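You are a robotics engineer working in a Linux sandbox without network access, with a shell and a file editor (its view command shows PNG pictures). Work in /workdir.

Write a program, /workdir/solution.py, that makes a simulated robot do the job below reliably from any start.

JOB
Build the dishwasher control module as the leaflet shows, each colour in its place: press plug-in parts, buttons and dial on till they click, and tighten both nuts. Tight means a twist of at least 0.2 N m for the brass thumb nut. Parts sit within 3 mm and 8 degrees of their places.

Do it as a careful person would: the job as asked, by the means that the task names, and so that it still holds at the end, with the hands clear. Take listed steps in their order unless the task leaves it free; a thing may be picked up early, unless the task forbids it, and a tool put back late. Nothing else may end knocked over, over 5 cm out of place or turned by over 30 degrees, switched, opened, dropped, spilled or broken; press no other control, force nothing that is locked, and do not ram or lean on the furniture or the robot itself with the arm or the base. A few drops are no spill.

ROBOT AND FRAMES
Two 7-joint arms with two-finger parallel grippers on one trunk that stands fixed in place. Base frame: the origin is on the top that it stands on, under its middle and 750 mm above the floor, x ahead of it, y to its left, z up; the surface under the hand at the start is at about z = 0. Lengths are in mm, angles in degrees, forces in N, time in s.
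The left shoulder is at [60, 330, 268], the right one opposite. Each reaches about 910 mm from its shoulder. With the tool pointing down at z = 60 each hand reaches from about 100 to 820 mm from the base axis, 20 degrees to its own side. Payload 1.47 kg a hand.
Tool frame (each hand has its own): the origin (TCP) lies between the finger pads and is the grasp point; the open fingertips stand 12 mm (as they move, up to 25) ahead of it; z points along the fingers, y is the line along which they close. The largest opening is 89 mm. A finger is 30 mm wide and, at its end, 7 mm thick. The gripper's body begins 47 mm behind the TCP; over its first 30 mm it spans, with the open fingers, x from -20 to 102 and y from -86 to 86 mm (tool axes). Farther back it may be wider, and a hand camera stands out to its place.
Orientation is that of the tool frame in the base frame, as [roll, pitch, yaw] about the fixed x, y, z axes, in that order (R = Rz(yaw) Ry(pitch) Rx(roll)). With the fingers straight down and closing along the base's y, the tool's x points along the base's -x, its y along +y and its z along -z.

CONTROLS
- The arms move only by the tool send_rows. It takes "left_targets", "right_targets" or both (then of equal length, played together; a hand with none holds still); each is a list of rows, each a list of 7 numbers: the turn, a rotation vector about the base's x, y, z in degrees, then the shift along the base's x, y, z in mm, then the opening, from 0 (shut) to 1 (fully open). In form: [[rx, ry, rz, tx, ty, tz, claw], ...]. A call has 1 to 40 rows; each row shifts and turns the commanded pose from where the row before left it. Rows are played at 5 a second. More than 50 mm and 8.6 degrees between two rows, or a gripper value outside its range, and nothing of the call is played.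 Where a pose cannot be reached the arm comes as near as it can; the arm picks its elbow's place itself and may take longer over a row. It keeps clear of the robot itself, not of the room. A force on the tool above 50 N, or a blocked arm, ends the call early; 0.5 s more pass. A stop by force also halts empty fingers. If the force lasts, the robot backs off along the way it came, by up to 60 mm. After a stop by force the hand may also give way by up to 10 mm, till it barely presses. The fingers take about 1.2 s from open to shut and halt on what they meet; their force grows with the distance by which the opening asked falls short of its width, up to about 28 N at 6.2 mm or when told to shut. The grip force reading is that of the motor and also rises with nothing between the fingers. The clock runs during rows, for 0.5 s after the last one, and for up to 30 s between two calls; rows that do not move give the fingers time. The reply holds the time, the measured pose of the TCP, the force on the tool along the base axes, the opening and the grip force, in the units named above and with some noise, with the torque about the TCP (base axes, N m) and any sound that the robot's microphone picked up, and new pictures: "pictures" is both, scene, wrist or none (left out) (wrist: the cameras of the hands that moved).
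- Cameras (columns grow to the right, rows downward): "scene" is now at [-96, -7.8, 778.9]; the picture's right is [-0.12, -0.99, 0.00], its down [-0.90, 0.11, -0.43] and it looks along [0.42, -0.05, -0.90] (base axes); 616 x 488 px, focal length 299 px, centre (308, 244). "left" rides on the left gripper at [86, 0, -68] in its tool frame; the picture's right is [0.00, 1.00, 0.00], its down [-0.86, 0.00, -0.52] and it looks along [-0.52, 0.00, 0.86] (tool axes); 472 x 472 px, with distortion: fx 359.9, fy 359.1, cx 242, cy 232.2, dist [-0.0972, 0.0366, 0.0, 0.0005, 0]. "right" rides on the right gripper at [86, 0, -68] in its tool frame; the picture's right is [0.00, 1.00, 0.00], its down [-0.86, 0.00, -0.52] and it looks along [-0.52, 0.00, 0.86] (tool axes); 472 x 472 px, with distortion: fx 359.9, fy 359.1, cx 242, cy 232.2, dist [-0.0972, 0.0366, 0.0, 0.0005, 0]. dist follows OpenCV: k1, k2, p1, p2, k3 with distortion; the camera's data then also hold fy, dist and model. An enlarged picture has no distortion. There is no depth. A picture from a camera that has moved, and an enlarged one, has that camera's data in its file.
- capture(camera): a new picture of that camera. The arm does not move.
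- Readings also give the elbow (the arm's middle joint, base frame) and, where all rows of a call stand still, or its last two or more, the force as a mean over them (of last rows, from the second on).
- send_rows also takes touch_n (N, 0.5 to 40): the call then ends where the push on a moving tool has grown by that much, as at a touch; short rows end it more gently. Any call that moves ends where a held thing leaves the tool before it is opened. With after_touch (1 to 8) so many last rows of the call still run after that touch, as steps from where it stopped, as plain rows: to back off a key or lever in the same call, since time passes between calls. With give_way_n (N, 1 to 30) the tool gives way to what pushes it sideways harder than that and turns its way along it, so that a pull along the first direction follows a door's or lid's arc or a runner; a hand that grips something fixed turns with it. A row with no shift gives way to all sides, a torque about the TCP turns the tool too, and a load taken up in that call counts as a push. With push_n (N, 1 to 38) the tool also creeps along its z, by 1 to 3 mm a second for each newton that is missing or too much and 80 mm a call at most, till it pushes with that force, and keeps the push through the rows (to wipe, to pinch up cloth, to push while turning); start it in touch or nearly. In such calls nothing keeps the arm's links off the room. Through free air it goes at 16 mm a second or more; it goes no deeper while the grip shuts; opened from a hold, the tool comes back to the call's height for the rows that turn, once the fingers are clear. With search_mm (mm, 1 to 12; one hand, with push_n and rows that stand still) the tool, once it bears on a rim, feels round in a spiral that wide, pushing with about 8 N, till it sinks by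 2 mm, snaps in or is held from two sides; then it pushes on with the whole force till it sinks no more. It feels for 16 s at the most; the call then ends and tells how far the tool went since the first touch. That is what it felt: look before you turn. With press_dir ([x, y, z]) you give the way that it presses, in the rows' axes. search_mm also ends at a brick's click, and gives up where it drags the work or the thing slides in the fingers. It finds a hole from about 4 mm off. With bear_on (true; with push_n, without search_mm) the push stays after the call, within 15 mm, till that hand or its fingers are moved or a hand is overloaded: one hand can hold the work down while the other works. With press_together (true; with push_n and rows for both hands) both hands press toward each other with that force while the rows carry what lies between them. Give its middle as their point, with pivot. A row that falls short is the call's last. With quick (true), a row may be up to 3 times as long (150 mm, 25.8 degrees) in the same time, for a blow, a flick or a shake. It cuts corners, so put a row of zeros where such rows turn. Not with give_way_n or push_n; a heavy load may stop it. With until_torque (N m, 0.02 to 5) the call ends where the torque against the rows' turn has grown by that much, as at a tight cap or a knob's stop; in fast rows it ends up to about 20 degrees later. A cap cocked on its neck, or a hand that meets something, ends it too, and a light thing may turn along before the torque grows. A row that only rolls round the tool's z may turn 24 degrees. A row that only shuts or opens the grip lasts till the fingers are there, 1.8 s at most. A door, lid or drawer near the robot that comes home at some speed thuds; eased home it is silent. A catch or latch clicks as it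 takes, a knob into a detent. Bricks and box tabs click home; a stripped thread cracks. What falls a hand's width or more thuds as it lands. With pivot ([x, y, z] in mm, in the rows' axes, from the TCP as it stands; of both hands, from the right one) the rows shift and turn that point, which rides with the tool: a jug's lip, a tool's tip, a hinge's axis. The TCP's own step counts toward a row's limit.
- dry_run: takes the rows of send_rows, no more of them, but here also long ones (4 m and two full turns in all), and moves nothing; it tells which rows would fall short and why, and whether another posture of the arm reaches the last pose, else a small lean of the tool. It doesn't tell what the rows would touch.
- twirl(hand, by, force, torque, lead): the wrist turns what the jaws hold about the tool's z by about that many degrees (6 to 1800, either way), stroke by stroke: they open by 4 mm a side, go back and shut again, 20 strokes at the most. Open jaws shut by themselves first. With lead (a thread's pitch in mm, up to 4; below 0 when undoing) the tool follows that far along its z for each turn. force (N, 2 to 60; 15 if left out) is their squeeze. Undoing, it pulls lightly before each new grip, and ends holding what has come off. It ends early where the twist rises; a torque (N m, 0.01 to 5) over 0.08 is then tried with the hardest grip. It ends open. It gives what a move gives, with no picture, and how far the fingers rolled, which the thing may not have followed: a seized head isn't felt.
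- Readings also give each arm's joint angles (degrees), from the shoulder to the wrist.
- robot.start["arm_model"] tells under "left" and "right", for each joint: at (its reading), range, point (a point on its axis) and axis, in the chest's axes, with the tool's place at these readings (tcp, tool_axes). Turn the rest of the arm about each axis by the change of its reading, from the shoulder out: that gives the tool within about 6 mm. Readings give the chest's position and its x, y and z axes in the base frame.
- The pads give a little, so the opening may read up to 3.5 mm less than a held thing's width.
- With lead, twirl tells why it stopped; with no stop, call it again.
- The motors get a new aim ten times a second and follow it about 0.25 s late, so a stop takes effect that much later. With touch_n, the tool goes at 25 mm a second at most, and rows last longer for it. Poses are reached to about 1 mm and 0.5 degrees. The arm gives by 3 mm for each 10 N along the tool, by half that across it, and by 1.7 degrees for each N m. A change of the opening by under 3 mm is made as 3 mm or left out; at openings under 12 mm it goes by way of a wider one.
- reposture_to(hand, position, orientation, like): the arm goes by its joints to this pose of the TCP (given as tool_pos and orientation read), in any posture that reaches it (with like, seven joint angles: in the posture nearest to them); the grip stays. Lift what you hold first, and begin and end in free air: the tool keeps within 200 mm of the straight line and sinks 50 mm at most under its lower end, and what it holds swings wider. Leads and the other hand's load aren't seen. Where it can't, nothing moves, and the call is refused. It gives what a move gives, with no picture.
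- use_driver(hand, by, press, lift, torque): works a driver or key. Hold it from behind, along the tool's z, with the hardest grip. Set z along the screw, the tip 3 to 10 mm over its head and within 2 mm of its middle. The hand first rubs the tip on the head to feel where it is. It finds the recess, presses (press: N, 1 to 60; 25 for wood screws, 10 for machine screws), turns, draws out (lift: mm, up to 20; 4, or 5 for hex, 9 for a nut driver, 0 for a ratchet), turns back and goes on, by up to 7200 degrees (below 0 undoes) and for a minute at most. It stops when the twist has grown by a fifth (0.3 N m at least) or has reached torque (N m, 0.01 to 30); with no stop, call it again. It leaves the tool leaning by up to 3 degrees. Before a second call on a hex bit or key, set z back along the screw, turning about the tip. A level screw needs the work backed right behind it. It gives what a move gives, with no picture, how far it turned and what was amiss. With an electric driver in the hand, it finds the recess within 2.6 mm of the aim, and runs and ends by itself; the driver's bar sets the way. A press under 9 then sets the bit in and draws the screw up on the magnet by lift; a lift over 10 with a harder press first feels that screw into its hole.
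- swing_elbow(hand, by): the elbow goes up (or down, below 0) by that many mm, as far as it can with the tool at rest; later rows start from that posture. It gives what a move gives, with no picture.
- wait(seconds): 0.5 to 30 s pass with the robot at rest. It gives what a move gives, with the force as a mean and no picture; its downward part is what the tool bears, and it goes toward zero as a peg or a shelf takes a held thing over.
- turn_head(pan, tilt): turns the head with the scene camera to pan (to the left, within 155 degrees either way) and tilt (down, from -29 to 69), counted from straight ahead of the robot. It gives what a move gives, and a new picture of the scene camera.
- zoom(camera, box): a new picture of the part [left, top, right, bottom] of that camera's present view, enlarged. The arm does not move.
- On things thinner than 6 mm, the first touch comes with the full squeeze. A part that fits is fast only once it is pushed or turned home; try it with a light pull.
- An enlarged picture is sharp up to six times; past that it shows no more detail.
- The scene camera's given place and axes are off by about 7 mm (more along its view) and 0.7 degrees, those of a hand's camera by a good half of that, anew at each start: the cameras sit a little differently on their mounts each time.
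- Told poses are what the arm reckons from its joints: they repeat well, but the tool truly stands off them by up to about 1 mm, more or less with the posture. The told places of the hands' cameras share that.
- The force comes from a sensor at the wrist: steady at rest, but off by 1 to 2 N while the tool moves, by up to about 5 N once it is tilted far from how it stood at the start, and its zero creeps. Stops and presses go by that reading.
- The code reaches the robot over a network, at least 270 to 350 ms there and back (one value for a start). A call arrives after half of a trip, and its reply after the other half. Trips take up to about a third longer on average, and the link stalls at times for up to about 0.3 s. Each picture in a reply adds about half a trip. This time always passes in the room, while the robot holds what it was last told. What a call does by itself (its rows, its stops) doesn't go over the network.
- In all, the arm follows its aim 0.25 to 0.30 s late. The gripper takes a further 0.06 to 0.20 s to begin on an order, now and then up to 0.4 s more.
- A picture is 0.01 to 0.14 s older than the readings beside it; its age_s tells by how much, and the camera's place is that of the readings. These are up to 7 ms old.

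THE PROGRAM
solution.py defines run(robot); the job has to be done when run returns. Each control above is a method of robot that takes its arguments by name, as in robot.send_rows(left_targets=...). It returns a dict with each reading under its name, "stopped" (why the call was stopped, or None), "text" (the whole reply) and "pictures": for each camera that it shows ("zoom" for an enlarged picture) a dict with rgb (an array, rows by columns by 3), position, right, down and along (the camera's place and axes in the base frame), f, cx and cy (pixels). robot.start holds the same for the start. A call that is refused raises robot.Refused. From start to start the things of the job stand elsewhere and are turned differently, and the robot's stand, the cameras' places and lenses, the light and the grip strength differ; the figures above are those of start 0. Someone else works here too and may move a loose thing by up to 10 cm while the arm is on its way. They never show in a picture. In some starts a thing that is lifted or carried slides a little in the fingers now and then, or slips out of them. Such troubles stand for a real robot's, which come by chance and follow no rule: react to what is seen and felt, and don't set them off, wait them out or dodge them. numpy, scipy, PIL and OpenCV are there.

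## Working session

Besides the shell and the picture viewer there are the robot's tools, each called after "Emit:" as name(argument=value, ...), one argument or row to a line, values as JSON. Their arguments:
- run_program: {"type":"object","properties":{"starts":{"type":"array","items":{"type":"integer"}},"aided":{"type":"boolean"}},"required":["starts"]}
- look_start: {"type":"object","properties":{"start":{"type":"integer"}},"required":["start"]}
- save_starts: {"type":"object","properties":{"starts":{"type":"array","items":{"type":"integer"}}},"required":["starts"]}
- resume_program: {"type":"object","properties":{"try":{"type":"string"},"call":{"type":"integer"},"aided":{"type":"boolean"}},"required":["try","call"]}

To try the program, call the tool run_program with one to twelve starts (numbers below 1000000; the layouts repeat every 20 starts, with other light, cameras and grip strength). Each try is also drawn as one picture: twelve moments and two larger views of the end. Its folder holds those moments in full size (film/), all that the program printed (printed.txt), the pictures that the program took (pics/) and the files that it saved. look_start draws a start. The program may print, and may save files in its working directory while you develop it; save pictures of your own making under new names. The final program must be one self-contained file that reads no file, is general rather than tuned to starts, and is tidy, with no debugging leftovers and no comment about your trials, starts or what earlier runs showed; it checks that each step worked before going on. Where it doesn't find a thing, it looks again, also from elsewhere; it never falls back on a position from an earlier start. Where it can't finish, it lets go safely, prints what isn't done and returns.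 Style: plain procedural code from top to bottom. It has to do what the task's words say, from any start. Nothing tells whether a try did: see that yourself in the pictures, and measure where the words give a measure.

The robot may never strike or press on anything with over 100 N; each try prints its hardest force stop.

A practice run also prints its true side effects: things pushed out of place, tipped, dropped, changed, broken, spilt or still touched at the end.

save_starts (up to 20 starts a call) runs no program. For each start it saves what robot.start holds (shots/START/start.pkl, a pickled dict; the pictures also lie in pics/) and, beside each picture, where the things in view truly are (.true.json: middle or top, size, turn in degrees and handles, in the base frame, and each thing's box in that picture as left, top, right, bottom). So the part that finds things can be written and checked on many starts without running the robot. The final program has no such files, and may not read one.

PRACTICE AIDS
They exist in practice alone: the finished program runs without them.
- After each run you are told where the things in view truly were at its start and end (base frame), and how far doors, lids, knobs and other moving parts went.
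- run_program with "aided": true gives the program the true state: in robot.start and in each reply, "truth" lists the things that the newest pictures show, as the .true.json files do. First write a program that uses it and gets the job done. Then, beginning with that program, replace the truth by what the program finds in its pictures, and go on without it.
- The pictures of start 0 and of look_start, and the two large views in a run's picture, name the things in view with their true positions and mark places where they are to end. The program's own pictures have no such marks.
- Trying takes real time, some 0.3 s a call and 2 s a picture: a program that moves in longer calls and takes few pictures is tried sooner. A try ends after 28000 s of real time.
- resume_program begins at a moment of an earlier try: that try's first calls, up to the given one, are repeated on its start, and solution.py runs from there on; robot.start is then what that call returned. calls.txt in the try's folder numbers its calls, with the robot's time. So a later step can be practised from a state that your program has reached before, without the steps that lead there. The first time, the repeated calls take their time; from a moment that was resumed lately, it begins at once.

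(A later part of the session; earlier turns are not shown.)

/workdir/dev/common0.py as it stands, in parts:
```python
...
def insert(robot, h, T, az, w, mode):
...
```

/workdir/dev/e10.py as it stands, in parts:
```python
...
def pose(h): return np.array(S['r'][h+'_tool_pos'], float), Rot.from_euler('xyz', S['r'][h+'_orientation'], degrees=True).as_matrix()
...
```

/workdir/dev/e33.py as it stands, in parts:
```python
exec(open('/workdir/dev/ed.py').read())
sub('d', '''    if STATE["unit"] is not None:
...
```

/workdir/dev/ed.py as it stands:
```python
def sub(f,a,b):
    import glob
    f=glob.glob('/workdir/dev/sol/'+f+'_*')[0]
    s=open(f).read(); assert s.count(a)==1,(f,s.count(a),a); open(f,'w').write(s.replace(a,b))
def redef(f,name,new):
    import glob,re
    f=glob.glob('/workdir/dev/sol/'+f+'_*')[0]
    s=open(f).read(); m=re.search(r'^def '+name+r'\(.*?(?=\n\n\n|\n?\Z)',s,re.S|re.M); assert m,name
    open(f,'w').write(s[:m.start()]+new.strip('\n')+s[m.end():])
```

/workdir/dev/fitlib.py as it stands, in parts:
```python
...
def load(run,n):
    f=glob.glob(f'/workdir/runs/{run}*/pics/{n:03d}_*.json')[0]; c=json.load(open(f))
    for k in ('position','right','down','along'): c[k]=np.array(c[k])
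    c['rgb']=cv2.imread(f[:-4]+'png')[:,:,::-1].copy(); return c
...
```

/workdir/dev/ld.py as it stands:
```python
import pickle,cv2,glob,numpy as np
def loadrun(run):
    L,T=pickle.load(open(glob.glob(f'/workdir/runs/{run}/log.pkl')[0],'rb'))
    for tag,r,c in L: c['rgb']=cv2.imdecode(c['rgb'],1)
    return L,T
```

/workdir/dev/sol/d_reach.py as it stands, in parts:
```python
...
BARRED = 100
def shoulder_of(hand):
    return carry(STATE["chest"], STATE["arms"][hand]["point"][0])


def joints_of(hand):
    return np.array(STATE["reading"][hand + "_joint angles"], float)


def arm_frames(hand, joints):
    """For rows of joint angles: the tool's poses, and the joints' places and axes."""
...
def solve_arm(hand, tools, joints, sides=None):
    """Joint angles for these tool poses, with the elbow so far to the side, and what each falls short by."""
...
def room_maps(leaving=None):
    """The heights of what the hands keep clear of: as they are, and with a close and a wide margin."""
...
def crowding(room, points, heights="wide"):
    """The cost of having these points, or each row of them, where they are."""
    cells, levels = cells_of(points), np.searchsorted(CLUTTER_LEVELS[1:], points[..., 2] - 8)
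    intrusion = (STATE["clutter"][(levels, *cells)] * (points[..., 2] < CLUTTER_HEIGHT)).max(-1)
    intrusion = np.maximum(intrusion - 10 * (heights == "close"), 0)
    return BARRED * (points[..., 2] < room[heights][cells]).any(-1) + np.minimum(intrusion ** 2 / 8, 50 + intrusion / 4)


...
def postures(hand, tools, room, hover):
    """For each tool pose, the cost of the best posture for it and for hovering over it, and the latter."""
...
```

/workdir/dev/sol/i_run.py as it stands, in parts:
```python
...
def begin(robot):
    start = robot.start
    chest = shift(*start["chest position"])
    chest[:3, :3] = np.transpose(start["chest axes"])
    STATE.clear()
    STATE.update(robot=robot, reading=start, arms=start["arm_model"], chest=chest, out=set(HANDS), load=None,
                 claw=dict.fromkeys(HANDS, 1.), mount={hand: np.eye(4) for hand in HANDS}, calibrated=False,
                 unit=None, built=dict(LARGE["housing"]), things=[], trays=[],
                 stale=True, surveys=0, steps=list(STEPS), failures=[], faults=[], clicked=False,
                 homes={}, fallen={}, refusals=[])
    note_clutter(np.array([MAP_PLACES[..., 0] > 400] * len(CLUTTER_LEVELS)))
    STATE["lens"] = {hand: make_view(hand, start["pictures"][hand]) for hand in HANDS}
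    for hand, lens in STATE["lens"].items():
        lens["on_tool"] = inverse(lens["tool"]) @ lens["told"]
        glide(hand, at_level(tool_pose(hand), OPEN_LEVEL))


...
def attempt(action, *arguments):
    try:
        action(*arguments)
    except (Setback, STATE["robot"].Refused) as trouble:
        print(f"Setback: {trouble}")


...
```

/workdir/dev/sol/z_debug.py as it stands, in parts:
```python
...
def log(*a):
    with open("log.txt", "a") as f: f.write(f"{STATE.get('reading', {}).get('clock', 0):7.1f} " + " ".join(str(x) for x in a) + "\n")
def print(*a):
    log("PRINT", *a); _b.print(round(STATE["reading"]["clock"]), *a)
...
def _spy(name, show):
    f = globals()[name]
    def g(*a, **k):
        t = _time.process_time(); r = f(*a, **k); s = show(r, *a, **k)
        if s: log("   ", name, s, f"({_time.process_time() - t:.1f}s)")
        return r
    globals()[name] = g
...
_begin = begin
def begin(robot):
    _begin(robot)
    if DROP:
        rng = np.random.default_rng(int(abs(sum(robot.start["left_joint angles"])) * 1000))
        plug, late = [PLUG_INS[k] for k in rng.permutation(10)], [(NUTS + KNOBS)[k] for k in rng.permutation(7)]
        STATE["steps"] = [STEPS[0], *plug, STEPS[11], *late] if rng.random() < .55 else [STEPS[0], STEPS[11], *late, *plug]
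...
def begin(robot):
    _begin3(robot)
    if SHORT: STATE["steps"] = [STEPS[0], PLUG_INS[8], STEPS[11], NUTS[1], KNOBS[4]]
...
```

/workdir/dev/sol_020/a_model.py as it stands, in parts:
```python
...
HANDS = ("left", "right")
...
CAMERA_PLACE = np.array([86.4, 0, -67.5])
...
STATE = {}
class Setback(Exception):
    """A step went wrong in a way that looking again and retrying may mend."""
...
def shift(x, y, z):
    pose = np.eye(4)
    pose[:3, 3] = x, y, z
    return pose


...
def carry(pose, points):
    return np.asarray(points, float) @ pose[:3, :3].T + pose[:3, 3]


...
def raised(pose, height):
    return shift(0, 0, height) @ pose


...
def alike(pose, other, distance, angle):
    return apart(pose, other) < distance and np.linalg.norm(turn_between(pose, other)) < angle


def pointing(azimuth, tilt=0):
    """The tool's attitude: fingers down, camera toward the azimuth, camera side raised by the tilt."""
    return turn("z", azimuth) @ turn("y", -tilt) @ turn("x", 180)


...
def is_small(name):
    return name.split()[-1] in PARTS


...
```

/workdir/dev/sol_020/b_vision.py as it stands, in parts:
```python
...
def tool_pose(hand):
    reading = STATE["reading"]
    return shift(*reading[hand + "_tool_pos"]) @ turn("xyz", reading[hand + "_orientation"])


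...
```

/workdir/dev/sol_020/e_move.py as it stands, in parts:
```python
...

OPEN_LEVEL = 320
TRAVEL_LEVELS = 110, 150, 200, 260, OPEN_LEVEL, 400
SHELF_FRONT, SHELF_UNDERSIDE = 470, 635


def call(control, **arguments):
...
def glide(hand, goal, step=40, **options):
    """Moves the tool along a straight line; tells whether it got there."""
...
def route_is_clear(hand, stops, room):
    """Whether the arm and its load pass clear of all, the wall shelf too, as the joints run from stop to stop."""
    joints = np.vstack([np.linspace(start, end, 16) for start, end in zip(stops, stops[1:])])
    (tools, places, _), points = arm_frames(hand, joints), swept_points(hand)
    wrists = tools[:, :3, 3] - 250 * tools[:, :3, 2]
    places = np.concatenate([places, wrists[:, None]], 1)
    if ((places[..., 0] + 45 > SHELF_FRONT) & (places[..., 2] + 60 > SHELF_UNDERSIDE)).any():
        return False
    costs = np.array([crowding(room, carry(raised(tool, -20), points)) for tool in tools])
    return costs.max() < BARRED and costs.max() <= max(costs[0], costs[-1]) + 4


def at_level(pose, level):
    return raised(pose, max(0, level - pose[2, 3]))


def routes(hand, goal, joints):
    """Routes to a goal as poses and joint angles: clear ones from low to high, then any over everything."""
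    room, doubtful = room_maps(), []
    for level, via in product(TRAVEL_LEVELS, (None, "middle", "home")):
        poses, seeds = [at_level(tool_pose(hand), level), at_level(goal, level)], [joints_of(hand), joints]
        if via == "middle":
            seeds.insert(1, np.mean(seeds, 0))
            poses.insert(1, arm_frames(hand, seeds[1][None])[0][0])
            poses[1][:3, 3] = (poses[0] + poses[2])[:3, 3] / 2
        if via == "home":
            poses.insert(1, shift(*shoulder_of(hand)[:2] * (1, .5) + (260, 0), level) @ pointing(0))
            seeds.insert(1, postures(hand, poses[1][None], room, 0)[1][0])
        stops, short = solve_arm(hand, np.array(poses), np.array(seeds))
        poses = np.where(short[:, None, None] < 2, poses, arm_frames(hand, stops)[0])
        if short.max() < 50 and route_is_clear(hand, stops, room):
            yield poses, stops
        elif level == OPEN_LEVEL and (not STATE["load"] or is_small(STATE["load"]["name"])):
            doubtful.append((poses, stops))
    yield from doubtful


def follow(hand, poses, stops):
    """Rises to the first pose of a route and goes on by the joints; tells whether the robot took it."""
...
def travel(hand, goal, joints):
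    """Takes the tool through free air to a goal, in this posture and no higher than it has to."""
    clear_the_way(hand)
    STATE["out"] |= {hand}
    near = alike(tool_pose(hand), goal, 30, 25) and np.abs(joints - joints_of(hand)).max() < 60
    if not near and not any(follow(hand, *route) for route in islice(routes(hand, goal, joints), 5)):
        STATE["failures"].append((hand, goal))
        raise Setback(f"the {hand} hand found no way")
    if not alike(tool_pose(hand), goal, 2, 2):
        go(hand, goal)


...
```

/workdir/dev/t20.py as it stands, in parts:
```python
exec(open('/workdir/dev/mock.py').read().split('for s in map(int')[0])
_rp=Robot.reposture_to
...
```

View /workdir/dev/s1.png

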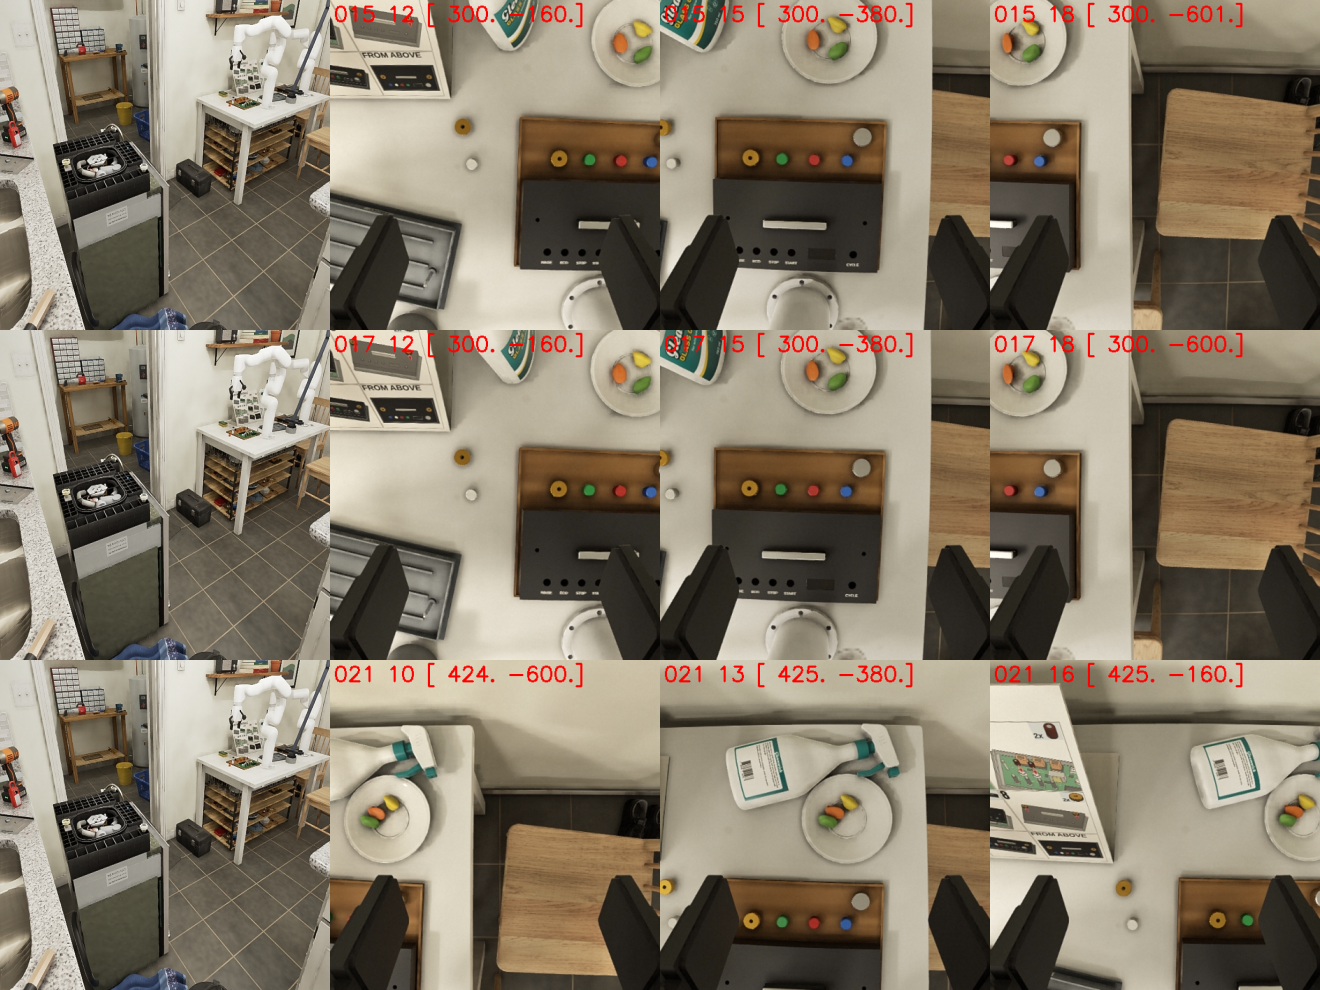

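```bash
cd /workdir; cat dev/mock.py | head -70; cat > /tmp/a.py <<'E'
exec(open('/workdir/dev/off.py').read())
d=pickle.load(open('/workdir/shots/4/start.pkl','rb'))
chest=shift(*d['chest position']); chest[:3,:3]=np.transpose(d['chest axes'])
STATE.update(arms=d['arm_model'],chest=chest,reading=d)
j0=joints_of('right')
t0=at_level(tool_pose('right'),320)
j1,_=solve_arm('right',t0[None],j0[None]); print(j1)
for goal in ([-47,-24,1,134,35,48,-65],[47,-56,2,152,-21,66,54]):
    J=np.linspace(j1[0],goal,12); T,pl,_=arm_frames('right',J)
    for t,p in zip(T,pl): print(np.round(t[:3,3]),'z',t[:3,2],'cam',np.round(carry(t,CAMERA_PLACE)),'elbow',np.round(p[3]),'wrist',np.round(p[5]))
    print()
E
OMP_NUM_THREADS=1 python3 /tmp/a.py
```

```text
# planner-only mock: real survey pictures for the clutter, true poses for the things, ideal kinematics
import sys,glob,time,pickle,json; sys.path.insert(0,'/workdir/dev')
for f in sorted(glob.glob('/workdir/dev/sol/[a-y]_*.py')): exec(compile(open(f).read(),f,'exec'))
from ld import loadrun
np.set_printoptions(precision=0,suppress=True,linewidth=200)
def nm(n):
    for k in ('relay','fuse','buzzer','display','nut','dial'):
        if k in n: return k
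    if 'plug' in n: return n.split()[0]+' plug'
    if 'cap' in n: return n.split()[0]+' cap'
class Robot:
    class Refused(Exception): pass
    def __init__(s,start): s.start=start; s.r=dict(start); s.n=Counter()
    def put(s,h,T,q):
        q,short=solve_arm(h,T[None],np.array([q],float)); T=arm_frames(h,q)[0][0]
        s.r=dict(s.r); s.r[h+'_tool_pos']=T[:3,3]; s.r[h+'_orientation']=Rotation.from_matrix(T[:3,:3]).as_euler('xyz',degrees=True); s.r[h+'_joint angles']=q[0]; s.r['stopped']=None; return s.r
    def reposture_to(s,hand,position,orientation,like):
        s.n['repost']+=1; s.n[f'z{int(position[2]//50*50)}']+=1; return s.put(hand,shift(*position)@turn('xyz',orientation),like)
    def dry_run(s,left_targets=None,right_targets=None):
        h='left' if left_targets else 'right'; row=(left_targets or right_targets)[0]; T=nudged(tool_pose(h),np.r_[row[3:6],row[:3]],np.eye(3))
        o=shoulder_of('right' if h=='left' else 'left'); return dict(text="no clear posture" if np.hypot(*(carry(T,(0,0,-130))-o)[:2])<180 else "")
    def send_rows(s,left_targets=None,right_targets=None,**k):
        h='left' if left_targets else 'right'; T=tool_pose(h); s.n['rows']+=1
        for row in left_targets or right_targets: T=nudged(T,np.r_[row[3:6],row[:3]],np.eye(3))
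        s.r[h+'_opening']=max(row[6]*88.7,W[0])
        return s.put(h,T,joints_of(h))
W=[0]
_take=take
def take(g):
    W[0]=g['width']; _take(g); print('  ',g['thing']['name'],g['hand'],g['aim'],f"c{g['cost']:.0f} gap{g['gap']}",g['tool'][:3,3],f"az{azimuth_of(g['tool']):.0f} t{tilt_of(g['tool']):.0f}",joints_of(g['hand'])) if g['aim']!='fit' or g['cost']>8 or not is_small(g['thing']['name']) else 0
_psd=plan_setting_down
def plan_setting_down(l):
    g=_psd(l); print('      down',f"c{g['cost']:.0f}",g['tool'][:3,3],f"az{azimuth_of(g['tool']):.0f} t{tilt_of(g['tool']):.0f}",g['joints']); return g
def look_again(*a): pass
def close_up(*a): pass
def measure_unit(hand,az): unit_close_ups(hand,az)
def take_stock(): STATE['stale']=False; print('   STOCK')
_close_on=close_on
def close_on(g): W[0]=g['width']; return _close_on(g)
_slide=slide_unit
def slide_unit(p):
    u=STATE['unit']; _slide(p); print('   SLIDE',STATE['steps'][0],u[:2,3],heading(u[:3,0]).round(),'->',STATE['unit'][:2,3],heading(STATE['unit'][:3,0]).round(),seat_room(u,STATE['steps']).round(),seat_room(STATE['unit'],STATE['steps']).round(),STATE['out'],joints_of(list(STATE['out'])[0]))
def fit(step):
    h=STATE['load']['hand']; a=carry_to_seat(step); go(h,seated_tool(step,a))
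    if step[0]=='nut':
        w=joints_of(h)[6]*STATE["arms"][h]["axis"][0][2]; print('   nut',h,tool_pose(h)[:3,3],[clear_roll(h,tool_pose(h),w,k,room_maps()) for k in (1,-1)],joints_of(h))
    let_go(3); add_to_unit(step); lift(h,HOVER)
lay_in=screw_on=press_in=fit
for s in map(int,sys.argv[1:]):
    t0=time.time(); print('start',s)
    R=Robot(pickle.load(open(f'/workdir/shots/{s}/start.pkl','rb'))); begin(R)
    L,T=loadrun(f'012_start{s}'); D=pickle.load(open(f'/workdir/dev/cache/{s}.pkl','rb')); STATE['mount']=pickle.load(open('/workdir/dev/mounts.pkl','rb'))[s]
    keep=STATE['reading']; vs=[]
    for tag,r,c in L:
        if tag=='survey': STATE['reading']=r; vs.append(make_view(min(HANDS,key=lambda h:np.linalg.norm(np.array(r[h+'_tool_pos'])-c['position'])),c))
    STATE['reading']=keep
    STATE["homes"]={n:D[n] for n in("board","fascia")}; STATE.update(unit=D['housing'],trays=[dict(name='tray',pose=p) for p in D['trays']],things=[dict(name=n,pose=D[n]) for n in('board','fascia')],stale=False); STATE['homes']['unit']=STATE['unit']
    CL=clutter_maps(vs,grown(height_map(STATE['things']+STATE['trays']+[dict(name='unit',pose=STATE['unit'])]),16)>0)
    for t in T:
        if 'centre' in t and nm(t['name']) and max(t.get('size',[99]))<50:
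            n=nm(t['name']); P=shift(*t['centre'])@turn('z',t['yaw'])
            if t['tilt']>45: P=P@turn('x',90)
            else: P=P@turn('x',t['tilt'])
            STATE['things'].append(dict(name=n,pose=settled(n,P) if t['tilt']<5 or t['tilt']>85 else P))
    note_clutter(CL)
    if s==2 and len(sys.argv)==2: STATE['unit']=STATE['homes']['unit']=shift(225,-170,0)@turn('z',-170)
    if missing_names(): print('missing',missing_names())
    for h in HANDS:
        for a in (-80,0,80):
            az=heading(STATE["unit"][:3, 3] - shoulder_of(h))+a; attempt(unit_close_ups,h,az); print('  calib',h,f"{wrap(az):.0f}->{wrap(azimuth_of(tool_pose(h))):.0f} t{tilt_of(tool_pose(h)):.0f}",end='')
[[ -66.05   58.76  110.8    94.77  -55.86  105.04 -140.78]]
[ 549. -330.  320.] z [ 0.  0. -1.] cam [ 463. -330.  388.] elbow [ 202. -530.  436.] wrist [ 490. -378.  567.]
[ 533. -303.  274.] z [-0.12 -0.04 -0.99] cam [ 456. -290.  350.] elbow [ 203. -508.  459.] wrist [ 504. -341.  527.]
[ 514. -294.  231.] z [-0.23 -0.06 -0.97] cam [ 449. -264.  314.] elbow [ 199. -485.  480.] wrist [ 511. -324.  488.]
[ 497. -300.  197.] z [-0.31 -0.05 -0.95] cam [ 447. -252.  282.] elbow [ 193. -462.  500.] wrist [ 512. -324.  453.]
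[ 484. -316.  172.] z [-0.36 -0.02 -0.93] cam [ 451. -253.  256.] elbow [ 182. -438.  517.] wrist [ 507. -339.  428.]
[ 475. -341.  159.] z [-0.36  0.04 -0.93] cam [ 464. -268.  239.] elbow [ 168. -414.  532.] wrist [ 496. -366.  415.]
[ 472. -374.  158.] z [-0.31  0.1  -0.95] cam [ 483. -296.  234.] elbow [ 151. -391.  545.] wrist [ 477. -398.  415.]
[ 473. -412.  170.] z [-0.2   0.15 -0.97] cam [ 503. -338.  245.] elbow [ 129. -367.  555.] wrist [ 449. -433.  426.]
[ 473. -456.  195.] z [-0.03  0.17 -0.99] cam [ 519. -394.  273.] elbow [ 104. -343.  562.] wrist [ 413. -465.  446.]
[ 468. -504.  233.] z [ 0.17  0.15 -0.97] cam [ 521. -460.  318.] elbow [  76. -320.  565.] wrist [ 367. -493.  470.]
[ 454. -552.  281.] z [ 0.39  0.09 -0.92] cam [ 502. -530.  377.] elbow [  45. -298.  564.] wrist [ 313. -514.  494.]
[ 426. -600.  334.] z [ 0.59 -0.01 -0.8 ] cam [ 455. -599.  440.] elbow [  12. -277.  557.] wrist [ 253. -529.  513.]

[ 549. -330.  320.] z [ 0.  0. -1.] cam [ 463. -330.  388.] elbow [ 202. -530.  436.] wrist [ 490. -378.  567.]
[ 528. -249.  276.] z [-0.04 -0.19 -0.98] cam [ 446. -223.  343.] elbow [ 222. -477.  470.] wrist [ 489. -257.  531.]
[ 497. -200.  238.] z [-0.04 -0.37 -0.93] cam [ 418. -147.  293.] elbow [ 223. -421.  500.] wrist [ 463. -165.  492.]
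[ 466. -176.  213.] z [ 0.01 -0.52 -0.86] cam [ 393. -101.  246.] elbow [ 206. -370.  524.] wrist [ 426. -104.  458.]
[ 441. -168.  205.] z [ 0.07 -0.62 -0.78] cam [380. -77. 213.] elbow [ 173. -328.  543.] wrist [385. -69. 436.]
[ 421. -170.  212.] z [ 0.15 -0.68 -0.72] cam [381. -68. 202.] elbow [ 128. -300.  556.] wrist [344. -54. 430.]
[ 403. -173.  231.] z [ 0.22 -0.69 -0.69] cam [390. -65. 217.] elbow [  76. -290.  563.] wrist [305. -55. 438.]
[ 386. -177.  256.] z [ 0.3  -0.65 -0.69] cam [398. -68. 256.] elbow [  22. -299.  562.] wrist [265. -68. 457.]
[ 367. -179.  281.] z [ 0.38 -0.57 -0.73] cam [397. -78. 310.] elbow [ -26. -326.  553.] wrist [226. -93. 480.]
[ 346. -179.  302.] z [ 0.44 -0.44 -0.78] cam [385. -98. 365.] elbow [ -64. -370.  536.] wrist [ 190. -130.  502.]
[ 325. -174.  315.] z [ 0.48 -0.24 -0.84] cam [ 366. -129.  406.] elbow [ -86. -425.  510.] wrist [ 162. -176.  515.]
[ 301. -163.  320.] z [ 0.47 -0.   -0.88] cam [ 345. -163.  421.] elbow [ -87. -485.  475.] wrist [ 145. -225.  517.]
```

```bash
cd /workdir; ls shots | tr '\n' ' '; cat > /tmp/a.py <<'E'
exec(open('/workdir/dev/off.py').read())
import os
np.set_printoptions(precision=0)
for s in sorted(map(int,os.listdir('/workdir/shots'))):
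    d=pickle.load(open(f'/workdir/shots/{s}/start.pkl','rb'))
    print(s,*[f"{np.array(d[h+'_tool_pos'])} {np.array(d[h+'_joint angles'])}" for h in HANDS])
E
OMP_NUM_THREADS=1 python3 /tmp/a.py; for r in runs/020_start*; do echo $r $(sed -n 1,2p $r/log.txt | grep -o '\[[^]]*\] az' | tr -d 'az'); done
```

```text
0 1 10 11 12 13 14 15 16 17 18 19 2 3 4 5 6 7 8 9 0 [419. 330. 261.] [-53. -33.  43. 133.  23.  74. 159.] [ 478. -115.  285.] [  23.   -2.    4.  109.    0.   72. -153.]
1 [370. 278. 339.] [  66.  -44.  -37.  126.  -25.   92. -143.] [458. -69. 270.] [  29.   -0.    4.  110.    0.   70. -147.]
2 [381. 263. 315.] [  80.  -50.  -45.  128.  -32.   92. -134.] [388. -52. 301.] [  36.  -10.    4.  115.    1.   74. -140.]
3 [377. 269. 323.] [  34.  -32.  -17.  129.   -9.   82. -160.] [ 379. -100.  294.] [  48.  -17.  -11.  123.   -3.   74. -141.]
4 [186. 710. 332.] [-74. -15.   2. 116.   0.  80. 108.] [ 549. -330.  216.] [ -74.   51.   97.  110.  -51.   83. -144.]
5 [382. 263. 307.] [  69.  -43.  -41.  130.  -26.   86. -141.] [ 377. -105.  301.] [  54.  -18.  -16.  123.   -5.   75. -140.]
6 [510. 339. 266.] [ -91.   33.  106.  114.  -32.   78. -155.] [ 452. -102.  280.] [  26.   -5.    4.  114.    0.   71. -150.]
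7 [440. 309. 287.] [  66.  -33.  -50.  125.  -26.   79. -154.] [388. -48. 298.] [  36.   -9.    4.  115.    1.   74. -140.]
8 [369. 281. 326.] [  63.  -44.  -36.  129.  -25.   89. -144.] [ 452. -100.  258.] [  26.   -4.    4.  116.    0.   68. -150.]
9 [372. 412. 337.] [-44. -33.  21. 127.  12.  85. 153.] [462. -29. 296.] [  28.    4.    9.  100.   -1.   75. -143.]
10 [396. 240. 275.] [  80.  -44.  -49.  132.  -32.   82. -135.] [382. -84. 333.] [  46.  -14.   -7.  115.   -2.   80. -141.]
11 [413. 209. 268.] [  38.  -21.  -16.  130.   -6.   70. -156.] [ 372. -123.  318.] [  63.  -23.  -24.  122.   -9.   79. -138.]
12 [378. 352. 344.] [  74.  -57.  -44.  123.  -36.  102. -143.] [461. -44. 259.] [  -1.    4.   38.  108.   -3.   69. -142.]
13 [461. 270. 251.] [  84.  -34.  -62.  125.  -31.   75. -145.] [ 378. -105.  330.] [  49.  -18.  -11.  118.   -4.   80. -141.]
14 [340. 525. 349.] [-54. -27.  15. 122.   7.  85. 138.] [384.  76. 316.] [  47.    8.    5.   93.   -1.   79. -128.]
15 [414. 208. 293.] [  38.  -21.  -16.  126.   -6.   74. -155.] [ 366. -139.  349.] [  59.  -25.  -21.  119.   -9.   84. -139.]
16 [381. 263. 347.] [  66.  -40.  -37.  123.  -23.   90. -144.] [455. -83. 260.] [  28.   -2.    4.  114.    0.   68. -148.]
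17 [388. 253. 323.] [  67.  -39.  -38.  126.  -23.   86. -143.] [523. -23. 266.] [  12.   17.   25.   91.   -7.   74. -142.]
18 [413. 338. 257.] [-55. -35.  44. 134.  24.  74. 156.] [390. -38. 335.] [  38.   -7.    4.  108.    0.   80. -139.]
19 [368. 280. 349.] [  52.  -39.  -29.  126.  -18.   90. -151.] [ 376. -110.  349.] [  49.  -18.  -12.  115.   -4.   83. -142.]
runs/020_start21 [467.3 354.1 320.4] [380.6 -92.9 339.3]
runs/020_start22 [476.8 395.5 320.5] [387.5 -55.2 320.2]
runs/020_start23 [409.3 216.9 320.1] [ 370.7 -127.1 349.5]
runs/020_start25 [318.7 635.6 319.9] [ 442.9 -133.4 320.9]
runs/020_start26 [428.4 395. 319.6] [386.5 -64.4 320.4]
runs/020_start28 [401.8 366. 325.9] [385.6 -67.1 320.2]
runs/020_start29 [396.1 358.5 320.2] [513.6 -22.3 319.8]
runs/020_start30 [392.6 319.6 320.3] [385.9 -64.4 320.5]
runs/020_start32 [459.2 432.4 319.8] [462.3 -22.3 332.5]
runs/020_start35 [430. 171.6 320.2] [ 433.5 -159.4 320.1]
runs/020_start36 [360.9 289.9 327.7] [460.3 -46. 346.7]
runs/020_start39 [421.6 325.8 319.4] [ 449.9 -105.5 320.1]
```

```bash
cd /workdir; tail -8 dev/mock.py; cat > /tmp/a.py <<'E'
exec(open('/workdir/dev/off.py').read())
import re,os
np.set_printoptions(precision=0)
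tot=0
for run in sorted(glob.glob('/workdir/runs/020_start*')+glob.glob('/workdir/runs/021_start*')):
    s=int(run.split('start')[1]); d=pickle.load(open(f'/workdir/shots/{s%20}/start.pkl','rb'))
    chest=shift(*d['chest position']); chest[:3,:3]=np.transpose(d['chest axes']); STATE.update(arms=d['arm_model'],chest=chest)
    J={}; T={}
    for l in open(run+'/log.txt'):
        m=re.match(r'\s*([\d.]+) #\d+ ([lr]) (\w+) .*?\[([^]]*)\] az(\S+) t(\S+) (?:j\[([^]]*)\])?',l)
        if not m: continue
        h='left' if m[2]=='l' else 'right'; P=shift(*map(float,m[4].split()))@pointing(float(m[5]),float(m[6]))
        if m[7]:
            j=np.array(m[7].split(),float)
            if h in J:
                j0=J[h]
                for k in np.linspace(0,1,4)[1:]: pass
                j0=solve_arm(h,T[h][None],j0[None])[0][0]
                F=arm_frames(h,np.linspace(j0,j,25))[0][:,:3,3]; a,b=F[0],F[-1]
                u=np.clip((F-a)@(b-a)/max((b-a)@(b-a),1),0,1); dev=np.linalg.norm(F-a-u[:,None]*(b-a),axis=1).max(); sink=min(a[2],b[2])-F[:,2].min(); tot+=1
                if dev>190 or sink>48: print(run[-11:],m[1],h[0],a,b,f"dev{dev:.0f} sink{sink:.0f} maxx{F[:,0].max():.0f}",np.round(j-j0))
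            J[h]=j
        T[h]=P
print(tot)
E
OMP_NUM_THREADS=1 python3 /tmp/a.py > /tmp/o.txt; wc -l /tmp/o.txt; head -50 /tmp/o.txt; tail -1 /tmp/o.txt
```

```text
            az=heading(STATE["unit"][:3, 3] - shoulder_of(h))+a; attempt(unit_close_ups,h,az); print('  calib',h,f"{wrap(az):.0f}->{wrap(azimuth_of(tool_pose(h))):.0f} t{tilt_of(tool_pose(h)):.0f}",end='')
    print()
    k=0
    while STATE['steps'] and k<45:
        k+=1
        if STATE['steps'][0][0] in missing_names() and all(t['name']!=STATE['steps'][0][0] for t in STATE['things']): add_to_unit(STATE['steps'][0]); continue
        attempt(work_on,STATE['steps'][0])
    print(dict(R.n),len(STATE['steps']),round(time.time()-t0))
25 /tmp/o.txt
020_start23 112.8 r [184. -53. 245.] [ 232. -658.  343.] dev191 sink0 maxx398 [-120.   16.    1.  -29.  -15.   15.   83.]
020_start26 413.4 l [367. 256. 120.] [333. 285. 125.] dev70 sink50 maxx369 [-95.  61.  78. -40.  24.  55.   8.]
020_start26 776.6 l [320. 230. 119.] [320. 250. 126.] dev74 sink53 maxx320 [ -90.  -59.   56.   30.   20.  -34. -128.]
020_start29 119.6 r [143. -60. 244.] [ 226. -661.  343.] dev205 sink0 maxx389 [-127.   21.    2.  -32.  -14.   13.   85.]
020_start30 401.4 l [320. 167. 149.] [537. 288. 154.] dev56 sink52 maxx537 [ 47.  52. -80. -35.  30.   6. 118.]
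020_start30 430.5 l [532. 291. 319.] [380.  70. 323.] dev88 sink85 maxx532 [-51. -40. 101.  13. -26.  -6. -23.]
020_start32 1136.9 r [ 230. -659.  339.] [479. 139. 318.] dev281 sink6 maxx634 [145.  83. -98. -70.  68.  30. 109.]
020_start32 1147.9 r [477. 145. 312.] [ 421. -606.  335.] dev234 sink0 maxx678 [-124.  -88.   99.   90.  -39.  -66. -172.]
020_start32 1249.6 r [ 230. -660.  340.] [476. 143. 320.] dev285 sink5 maxx636 [145.  83. -98. -71.  68.  29. 108.]
020_start35 503.6 l [196.   9. 114.] [208.  21. 116.] dev74 sink48 maxx208 [-76.  28.  36. -11.  60.  30. -80.]
020_start35 840.8 l [171.  11. 112.] [159.   5. 114.] dev90 sink75 maxx171 [ 174.  -27. -158.   -4.  -32.    4.   42.]
020_start35 872.6 l [178.  15. 115.] [170.   7. 120.] dev93 sink79 maxx183 [ 174.  -29. -161.   -1.  -24.   -2.   32.]
020_start35 1079.8 l [179.  15. 115.] [169.  15. 114.] dev96 sink81 maxx184 [ 162.  -31. -160.    0.    8.    0.   38.]
020_start39 782.8 l [345.  33. 113.] [336.  25. 114.] dev72 sink64 maxx345 [ 125.   17. -115.   18.   50.  -32.   17.]
/021_start0 602.3 r [209. -31. 165.] [ 232. -658.  342.] dev204 sink0 maxx424 [-124.    1.   -2.  -31.   -1.   30. -146.]
021_start13 117.5 r [176. -63. 245.] [ 224. -661.  343.] dev191 sink0 maxx391 [-117.   19.   -2.  -31.  -16.   13.   86.]
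021_start13 226.5 l [204. -94. 320.] [513. 259. 320.] dev99 sink79 maxx513 [  28.   29. -107.  -10.   32.   10.  255.]
021_start15 785.8 r [117. -86. 164.] [ 228. -660.  343.] dev214 sink0 maxx385 [-137.   21.   -3.  -44.   -2.   22. -145.]
021_start23 107.5 r [184. -53. 244.] [ 234. -662.  344.] dev192 sink0 maxx401 [-121.   16.    2.  -29.  -15.   14.   84.]
021_start23 213.9 l [147. 263. 320.] [319. 168. 322.] dev141 sink140 maxx319 [-142.  -73.  134.   -3.    4.  -43. -111.]
/021_start3 113.4 r [185. -53. 244.] [ 226. -661.  343.] dev193 sink0 maxx399 [-121.   16.    2.  -29.  -15.   15.   85.]
/021_start3 231.2 l [147. 263. 258.] [319. 168. 322.] dev118 sink99 maxx319 [-142.  -72.  129.  -11.   -1.  -34. -115.]
/021_start4 163.9 l [230. 661. 340.] [127.  73. 323.] dev206 sink0 maxx384 [ 130.  -14.   -2.   13.   11.   10. -125.]
/021_start9 111.7 r [144. -60. 245.] [ 232. -658.  343.] dev202 sink0 maxx389 [-126.   21.    2.  -32.  -15.   13.   83.]
3086
3086
```

```bash
cd /workdir; cat dev/ed.py; cat > dev/e34.py <<'E'
exec(open('/workdir/dev/ed.py').read())
sub('e','''SHELF_FRONT, SHELF_UNDERSIDE = 470, 635
''','''SHELF_FRONT, SHELF_UNDERSIDE = 470, 635
OPEN_FRONT = 290
''')
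sub('e','''    costs = np.array([crowding(room, carry(raised(tool, -20), points)) for tool in tools])
''','''    if tools[:, 2, 3].min() < tools[[0, -1], 2, 3].min() - 48:
        return False
    costs = np.array([crowding(room, carry(raised(tool, -20), points)) for tool in tools])
''')
redef('e','routes','''def routes(hand, goal, joints):
    """Routes to a goal as poses and joint angles, from low to high, each with whether it is known to be clear."""
    room = room_maps()
    for level, via in product(TRAVEL_LEVELS, (None, "middle", "home")):
        poses, seeds = [at_level(tool_pose(hand), level), at_level(goal, level)], [joints_of(hand), joints]
        if via == "middle":
            seeds.insert(1, np.mean(seeds, 0))
            poses.insert(1, arm_frames(hand, seeds[1][None])[0][0])
            poses[1][:3, 3] = (poses[0] + poses[2])[:3, 3] / 2
        if via == "home":
            poses.insert(1, shift(*shoulder_of(hand)[:2] * (1, .5) + (260, 0), level) @ pointing(0))
            seeds.insert(1, postures(hand, poses[1][None], room, 0)[1][0])
        stops, short = solve_arm(hand, np.array(poses), np.array(seeds))
        poses = np.where(short[:, None, None] < 2, poses, arm_frames(hand, stops)[0])
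        yield level, short.max() < 50 and route_is_clear(hand, stops, room), poses, stops
''')
E
sed -n 1,200p dev/ed.py >/dev/null; cp -r dev/sol dev/sol_021; grep -n "routes(" dev/sol/*
```

```text
def sub(f,a,b):
    import glob
    f=glob.glob('/workdir/dev/sol/'+f+'_*')[0]
    s=open(f).read(); assert s.count(a)==1,(f,s.count(a),a); open(f,'w').write(s.replace(a,b))
def redef(f,name,new):
    import glob,re
    f=glob.glob('/workdir/dev/sol/'+f+'_*')[0]
    s=open(f).read(); m=re.search(r'^def '+name+r'\(.*?(?=\n\n\n|\n?\Z)',s,re.S|re.M); assert m,name
    open(f,'w').write(s[:m.start()]+new.strip('\n')+s[m.end():])
dev/sol/e_move.py:91:def routes(hand, goal, joints):
dev/sol/e_move.py:133:    if not near and not any(follow(hand, *route) for route in islice(routes(hand, goal, joints), 5)):
```

```bash
cd /workdir; cat > dev/e34.py <<'E'
exec(open('/workdir/dev/ed.py').read())
sub('e','OPEN_LEVEL = 320\n','OPEN_LEVEL, OPEN_FRONT = 320, 290\n')
sub('e','''    costs = np.array([crowding(room, carry(raised(tool, -20), points)) for tool in tools])
    return costs.max() < BARRED and costs.max() <= max(costs[0], costs[-1]) + 4
''','''    costs = np.array([crowding(room, carry(raised(tool, -20), points)) for tool in tools])
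    sinks = tools[:, 2, 3].min() < tools[[0, -1], 2, 3].min() - 48
    return not sinks and costs.max() < BARRED and costs.max() <= max(costs[0], costs[-1]) + 4
''')
sub('e','''def routes(hand, goal, joints):
    """Routes to a goal as poses and joint angles: clear ones from low to high, then any over everything."""
''','''def draw_back(hand):
    """Takes the tool straight up and back, to where nothing tall stands."""
    glide(hand, at_level(tool_pose(hand), OPEN_LEVEL))
    glide(hand, shift(min(0, OPEN_FRONT - tool_pose(hand)[0, 3]), 0, 0) @ tool_pose(hand))


def routes(hand, goal, joints, last_resort):
    """Routes to a goal as poses and joint angles: clear ones from low to high, at last any over everything."""
''')
sub('e','''        elif level == OPEN_LEVEL and (not STATE["load"] or is_small(STATE["load"]["name"])):
            doubtful.append((poses, stops))
    yield from doubtful
''','''        elif last_resort and level == OPEN_LEVEL and (not STATE["load"] or is_small(STATE["load"]["name"])):
            doubtful.append((poses, stops))
    yield from reversed(doubtful)
''')
sub('e','''    near = alike(tool_pose(hand), goal, 30, 25) and np.abs(joints - joints_of(hand)).max() < 60
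    if not near and not any(follow(hand, *route) for route in islice(routes(hand, goal, joints), 5)):
        STATE["failures"].append((hand, goal))
        raise Setback(f"the {hand} hand found no way")
''','''    near = alike(tool_pose(hand), goal, 30, 25) and np.abs(joints - joints_of(hand)).max() < 60
    if not near and not any(follow(hand, *route) for route in islice(routes(hand, goal, joints, False), 4)):
        draw_back(hand)
        if not any(follow(hand, *route) for route in islice(routes(hand, goal, joints, True), 7)):
            STATE["failures"].append((hand, goal))
            raise Setback(f"the {hand} hand found no way")
''')
sub('i','''        glide(hand, at_level(tool_pose(hand), OPEN_LEVEL))
''','''        draw_back(hand)
''')
sub('i','''    begin(robot)
    rounds = Counter()
''','''    begin(robot)
    attempt(clear_the_way, None)
    rounds = Counter()
''')
E
python3 dev/e34.py; cat >> dev/sol/z_debug.py <<'E'
_spy("draw_back", lambda r, h: h)
E
python3 - <<'E'
s=open('/workdir/dev/mock.py').read()
s=s.replace("lay_in=screw_on=press_in=fit","lay_in=screw_on=press_in=fit\n_db=draw_back\ndef draw_back(h):\n    print('   DRAWBACK',h,tool_pose(h)[:3,3]); _db(h)\n_ric=route_is_clear; LAST=[True]\ndef route_is_clear(*a):\n    LAST[0]=_ric(*a); return LAST[0]\n_fol=follow\ndef follow(h,p,s):\n    if not LAST[0]: print('   DOUBTFUL',h,p[:,:3,3].ravel(),s[0],s[-1])\n    return _fol(h,p,s)")
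s=s.replace("; begin(R)","; begin(R); attempt(clear_the_way,None)")
open('/workdir/dev/mock.py','w').write(s)
E
(OMP_NUM_THREADS=1 python3 dev/mock.py 0 1 2 3 4 > /tmp/m1.txt 2>&1 &  OMP_NUM_THREADS=1 python3 dev/mock.py 5 6 7 8 9 > /tmp/m2.txt 2>&1; wait); cat /tmp/m1.txt /tmp/m2.txt | grep "start\|DRAW\|DOUBT\|Setback\|repost\|Error" | cut -c1-230
```

```text
start 0
   DRAWBACK left [419. 330. 261.]
   DRAWBACK right [ 478. -115.  285.]
   DRAWBACK left [ 209. -132.  140.]
{'rows': 231, 'repost': 70, 'z300': 5, 'z250': 3, 'z200': 9, 'z100': 48, 'z150': 5} 0 30
start 1
   DRAWBACK left [370. 278. 339.]
   DRAWBACK right [458. -69. 270.]
   DRAWBACK left [322. 286. 122.]
   DRAWBACK left [215.  79. 106.]
   DRAWBACK left [359. 266. 122.]
{'rows': 293, 'repost': 92, 'z300': 6, 'z250': 27, 'z200': 11, 'z100': 42, 'z150': 5, 'z400': 1} 0 41
start 2
   DRAWBACK left [381. 263. 315.]
   DRAWBACK right [388. -52. 301.]
   DRAWBACK right [ 424. -286.  116.]
   DOUBTFUL right [ 290. -286.  320.  320. -165.  320.  378. -264.  320.] [-185.   68.  178.  155.   17.   78.  128.] [ -2. -42.  -1. 143.  23.  69. 111.]
{'rows': 311, 'repost': 105, 'z300': 11, 'z250': 15, 'z200': 12, 'z150': 10, 'z100': 57} 0 46
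start 3
   DRAWBACK left [377. 269. 323.]
   DRAWBACK right [ 379. -100.  294.]
   DRAWBACK left [262. -50. 140.]
   DOUBTFUL left [262. -50. 320. 320. 165. 320. 467. 304. 320.] [ 62. -10.   0. 112.  -0.  77. -31.] [ 152.   25. -155.  126.   13.   67.  166.]
{'rows': 351, 'repost': 97, 'z300': 13, 'z250': 23, 'z200': 9, 'z100': 43, 'z150': 9} 0 47
start 4
   DRAWBACK left [186. 710. 332.]
   DRAWBACK right [ 549. -330.  216.]
   DRAWBACK right [ 290. -330.  320.]
   DOUBTFUL right [ 290. -330.  320.  320. -165.  320.  230. -660.  340.] [-128.   61.  152.  139.  -25.   98. -146.] [-63. -21.  -0. 119.  -0.  82.  -3.]
{'rows': 265, 'repost': 88, 'z300': 17, 'z250': 8, 'z200': 7, 'z100': 44, 'z150': 12} 0 36
start 5
   DRAWBACK left [382. 263. 307.]
   DRAWBACK right [ 377. -105.  301.]
{'rows': 279, 'repost': 87, 'z300': 5, 'z250': 15, 'z200': 9, 'z100': 52, 'z150': 5, 'z400': 1} 0 37
start 6
   DRAWBACK left [510. 339. 266.]
   DRAWBACK right [ 452. -102.  280.]
   DRAWBACK left [290. 339. 320.]
   DOUBTFUL left [290. 339. 320. 320. 165. 320. 230. 660. 340.] [-145.   56.  158.  140.  -18.   93. -158.] [-63. -21.  -0. 119.  -0.  82.  -3.]
   DRAWBACK left [387. 472. 112.]
   DRAWBACK left [320. 295. 113.]
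{'rows': 312, 'repost': 105, 'z300': 13, 'z250': 19, 'z200': 14, 'z100': 51, 'z150': 8} 0 45
start 7
   DRAWBACK left [440. 309. 287.]
   DRAWBACK right [388. -48. 298.]
   DRAWBACK left [ 249. -162.  140.]
   DOUBTFUL left [ 249. -162.  320.  320.  165.  320.  480.  283.  320.] [69. 10. -0. 90.  0. 80. 59.] [-92.  14. 109. 104. 163. -56.   8.]
   DRAWBACK left [480. 283. 116.]
   DOUBTFUL left [290. 283. 320. 320. 165. 320. 355.  79. 320.] [-148.   41.  171.  135.  169.  -61.   13.] [ 27. -19.  -1. 124.  25.  78.  80.]
{'rows': 283, 'repost': 85, 'z300': 10, 'z250': 5, 'z200': 9, 'z100': 53, 'z150': 8} 0 41
start 8
   DRAWBACK left [369. 281. 326.]
   DRAWBACK right [ 452. -100.  258.]
   DRAWBACK left [374. 404. 122.]
   DRAWBACK right [276. -98. 163.]
   DOUBTFUL right [ 276.  -98.  320.  320. -165.  320.  427. -263.  320.] [ 47. -32.   0. 131.   0.  81.  61.] [ 158.   24. -153.  122.   11.   79.  150.]
   DRAWBACK right [ 427. -263.  113.]
   DOUBTFUL right [ 290. -263.  320.  320. -165.  320.  172.  -69.  320.] [ 179.   49. -169.  140.    8.   88.  156.] [ 67. -39.   0. 135.   0.  83. -18.]
{'rows': 257, 'repost': 86, 'z300': 11, 'z250': 18, 'z200': 9, 'z100': 42, 'z400': 1, 'z150': 5} 0 38
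start 9
   DRAWBACK left [372. 412. 337.]
   DRAWBACK right [462. -29. 296.]
{'rows': 297, 'repost': 100, 'z300': 26, 'z250': 15, 'z200': 12, 'z100': 39, 'z150': 8} 0 40
```

```bash
cd /workdir; cat > dev/e35.py <<'E'
exec(open('/workdir/dev/ed.py').read())
redef('e','draw_back','''def drawn_back(pose):
    """The pose brought back to where nothing tall stands."""
    return shift(min(0, OPEN_FRONT - pose[0, 3]), 0, 0) @ pose


def draw_back(hand):
    glide(hand, at_level(tool_pose(hand), OPEN_LEVEL))
    glide(hand, drawn_back(tool_pose(hand)))
''')
sub('e','(None, "middle", "home")','(None, "middle", "home", "back")')
sub('e','''        stops, short = solve_arm(hand, np.array(poses), np.array(seeds))
''','''        if via == "back":
            poses.insert(1, drawn_back(poses[1]))
            seeds.insert(1, joints)
        stops, short = solve_arm(hand, np.array(poses), np.array(seeds))
''')
E
python3 dev/e35.py; sed -i "s/p\[:,:3,3\].ravel(),s\[0\],s\[-1\]/p[:,:3,3].ravel(),*s/" dev/mock.py
(OMP_NUM_THREADS=1 python3 dev/mock.py 0 1 2 3 4 > /tmp/m1.txt 2>&1 &  OMP_NUM_THREADS=1 python3 dev/mock.py 5 6 7 8 9 > /tmp/m2.txt 2>&1; wait); cat /tmp/m1.txt /tmp/m2.txt | grep "start\|DRAW\|DOUBT\|Setback\|repost\|Error" | awk '/start/{n=0} /DRAW/{n++; if(n<3) next} {print}' | cut -c1-250; python3 -c "
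import pickle; d=pickle.load(open('/workdir/shots/0/start.pkl','rb')); print(d['arm_model']['left']['range'])"
```

```text
start 0
   DRAWBACK left [ 209. -132.  140.]
{'rows': 231, 'repost': 70, 'z300': 5, 'z250': 3, 'z200': 9, 'z100': 48, 'z150': 5} 0 32
start 1
   DRAWBACK left [322. 286. 122.]
   DRAWBACK left [215.  79. 106.]
   DRAWBACK left [359. 266. 122.]
{'rows': 287, 'repost': 94, 'z300': 5, 'z250': 24, 'z200': 11, 'z100': 48, 'z150': 5, 'z400': 1} 0 44
start 2
   DRAWBACK right [ 424. -286.  116.]
   DOUBTFUL right [ 290. -286.  320.  290. -264.  320.  378. -264.  320.] [-185.   68.  178.  155.   17.   78.  128.] [ -2. -63.  -2. 152.  21.  80. 115.] [ -2. -42.  -1. 143.  23.  69. 111.]
{'rows': 309, 'repost': 107, 'z300': 10, 'z250': 14, 'z200': 14, 'z150': 10, 'z100': 59} 0 48
start 3
   DRAWBACK left [262. -50. 140.]
   DOUBTFUL left [262. -50. 320. 290. 304. 320. 467. 304. 320.] [ 62. -10.   0. 112.  -0.  77. -31.] [ 173.   60. -173.  148.    8.   83.  170.] [ 152.   25. -155.  126.   13.   67.  166.]
{'rows': 343, 'repost': 98, 'z300': 13, 'z250': 16, 'z200': 9, 'z100': 51, 'z150': 9} 0 52
start 4
   DRAWBACK right [ 290. -330.  320.]
   DOUBTFUL right [ 290. -330.  320.  230. -660.  340.  230. -660.  340.] [-128.   61.  152.  139.  -25.   98. -146.] [-63. -21.  -0. 119.  -0.  82.  -3.] [-63. -21.  -0. 119.  -0.  82.  -3.]
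{'rows': 261, 'repost': 90, 'z300': 13, 'z250': 10, 'z200': 7, 'z100': 48, 'z150': 12} 0 43
start 5
{'rows': 277, 'repost': 87, 'z300': 5, 'z250': 13, 'z200': 9, 'z100': 54, 'z150': 5, 'z400': 1} 0 41
start 6
   DRAWBACK left [290. 339. 320.]
   DOUBTFUL left [290. 339. 320. 230. 660. 340. 230. 660. 340.] [-145.   56.  158.  140.  -18.   93. -158.] [-63. -21.  -0. 119.  -0.  82.  -3.] [-63. -21.  -0. 119.  -0.  82.  -3.]
   DRAWBACK left [387. 472. 112.]
   DRAWBACK left [320. 295. 113.]
{'rows': 308, 'repost': 107, 'z300': 12, 'z250': 18, 'z200': 14, 'z100': 55, 'z150': 8} 0 48
start 7
   DRAWBACK left [480. 283. 116.]
   DOUBTFUL left [290. 283. 320. 290.  79. 320. 355.  79. 320.] [-148.   41.  171.  135.  169.  -61.   13.] [ 34. -30.  -2. 133.  25.  77.  86.] [ 27. -19.  -1. 124.  25.  78.  80.]
{'rows': 279, 'repost': 85, 'z300': 8, 'z250': 5, 'z200': 9, 'z100': 57, 'z150': 6} 0 43
start 8
   DRAWBACK left [374. 404. 122.]
   DRAWBACK right [276. -98. 163.]
   DOUBTFUL right [ 276.  -98.  320.  290. -263.  320.  427. -263.  320.] [ 47. -32.   0. 131.   0.  81.  61.] [ 181.   49. -170.  140.    7.   88.  157.] [ 158.   24. -153.  122.   11.   79.  150.]
   DRAWBACK right [ 427. -263.  113.]
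   DOUBTFUL right [ 290. -263.  320.  172.  -69.  320.  172.  -69.  320.] [ 179.   49. -169.  140.    8.   88.  156.] [ 67. -39.   0. 135.   0.  83. -18.] [ 67. -39.   0. 135.   0.  83. -18.]
{'rows': 255, 'repost': 86, 'z300': 11, 'z250': 16, 'z200': 9, 'z100': 44, 'z400': 1, 'z150': 5} 0 42
start 9
{'rows': 293, 'repost': 102, 'z300': 26, 'z250': 13, 'z200': 12, 'z100': 43, 'z150': 8} 0 47
[[-175.0, 175.0], [-116.0, 118.0], [-175.0, 175.0], [-3.0, 181.0], [-175.0, 175.0], [-95.0, 178.0], [-175.0, 175.0]]
```

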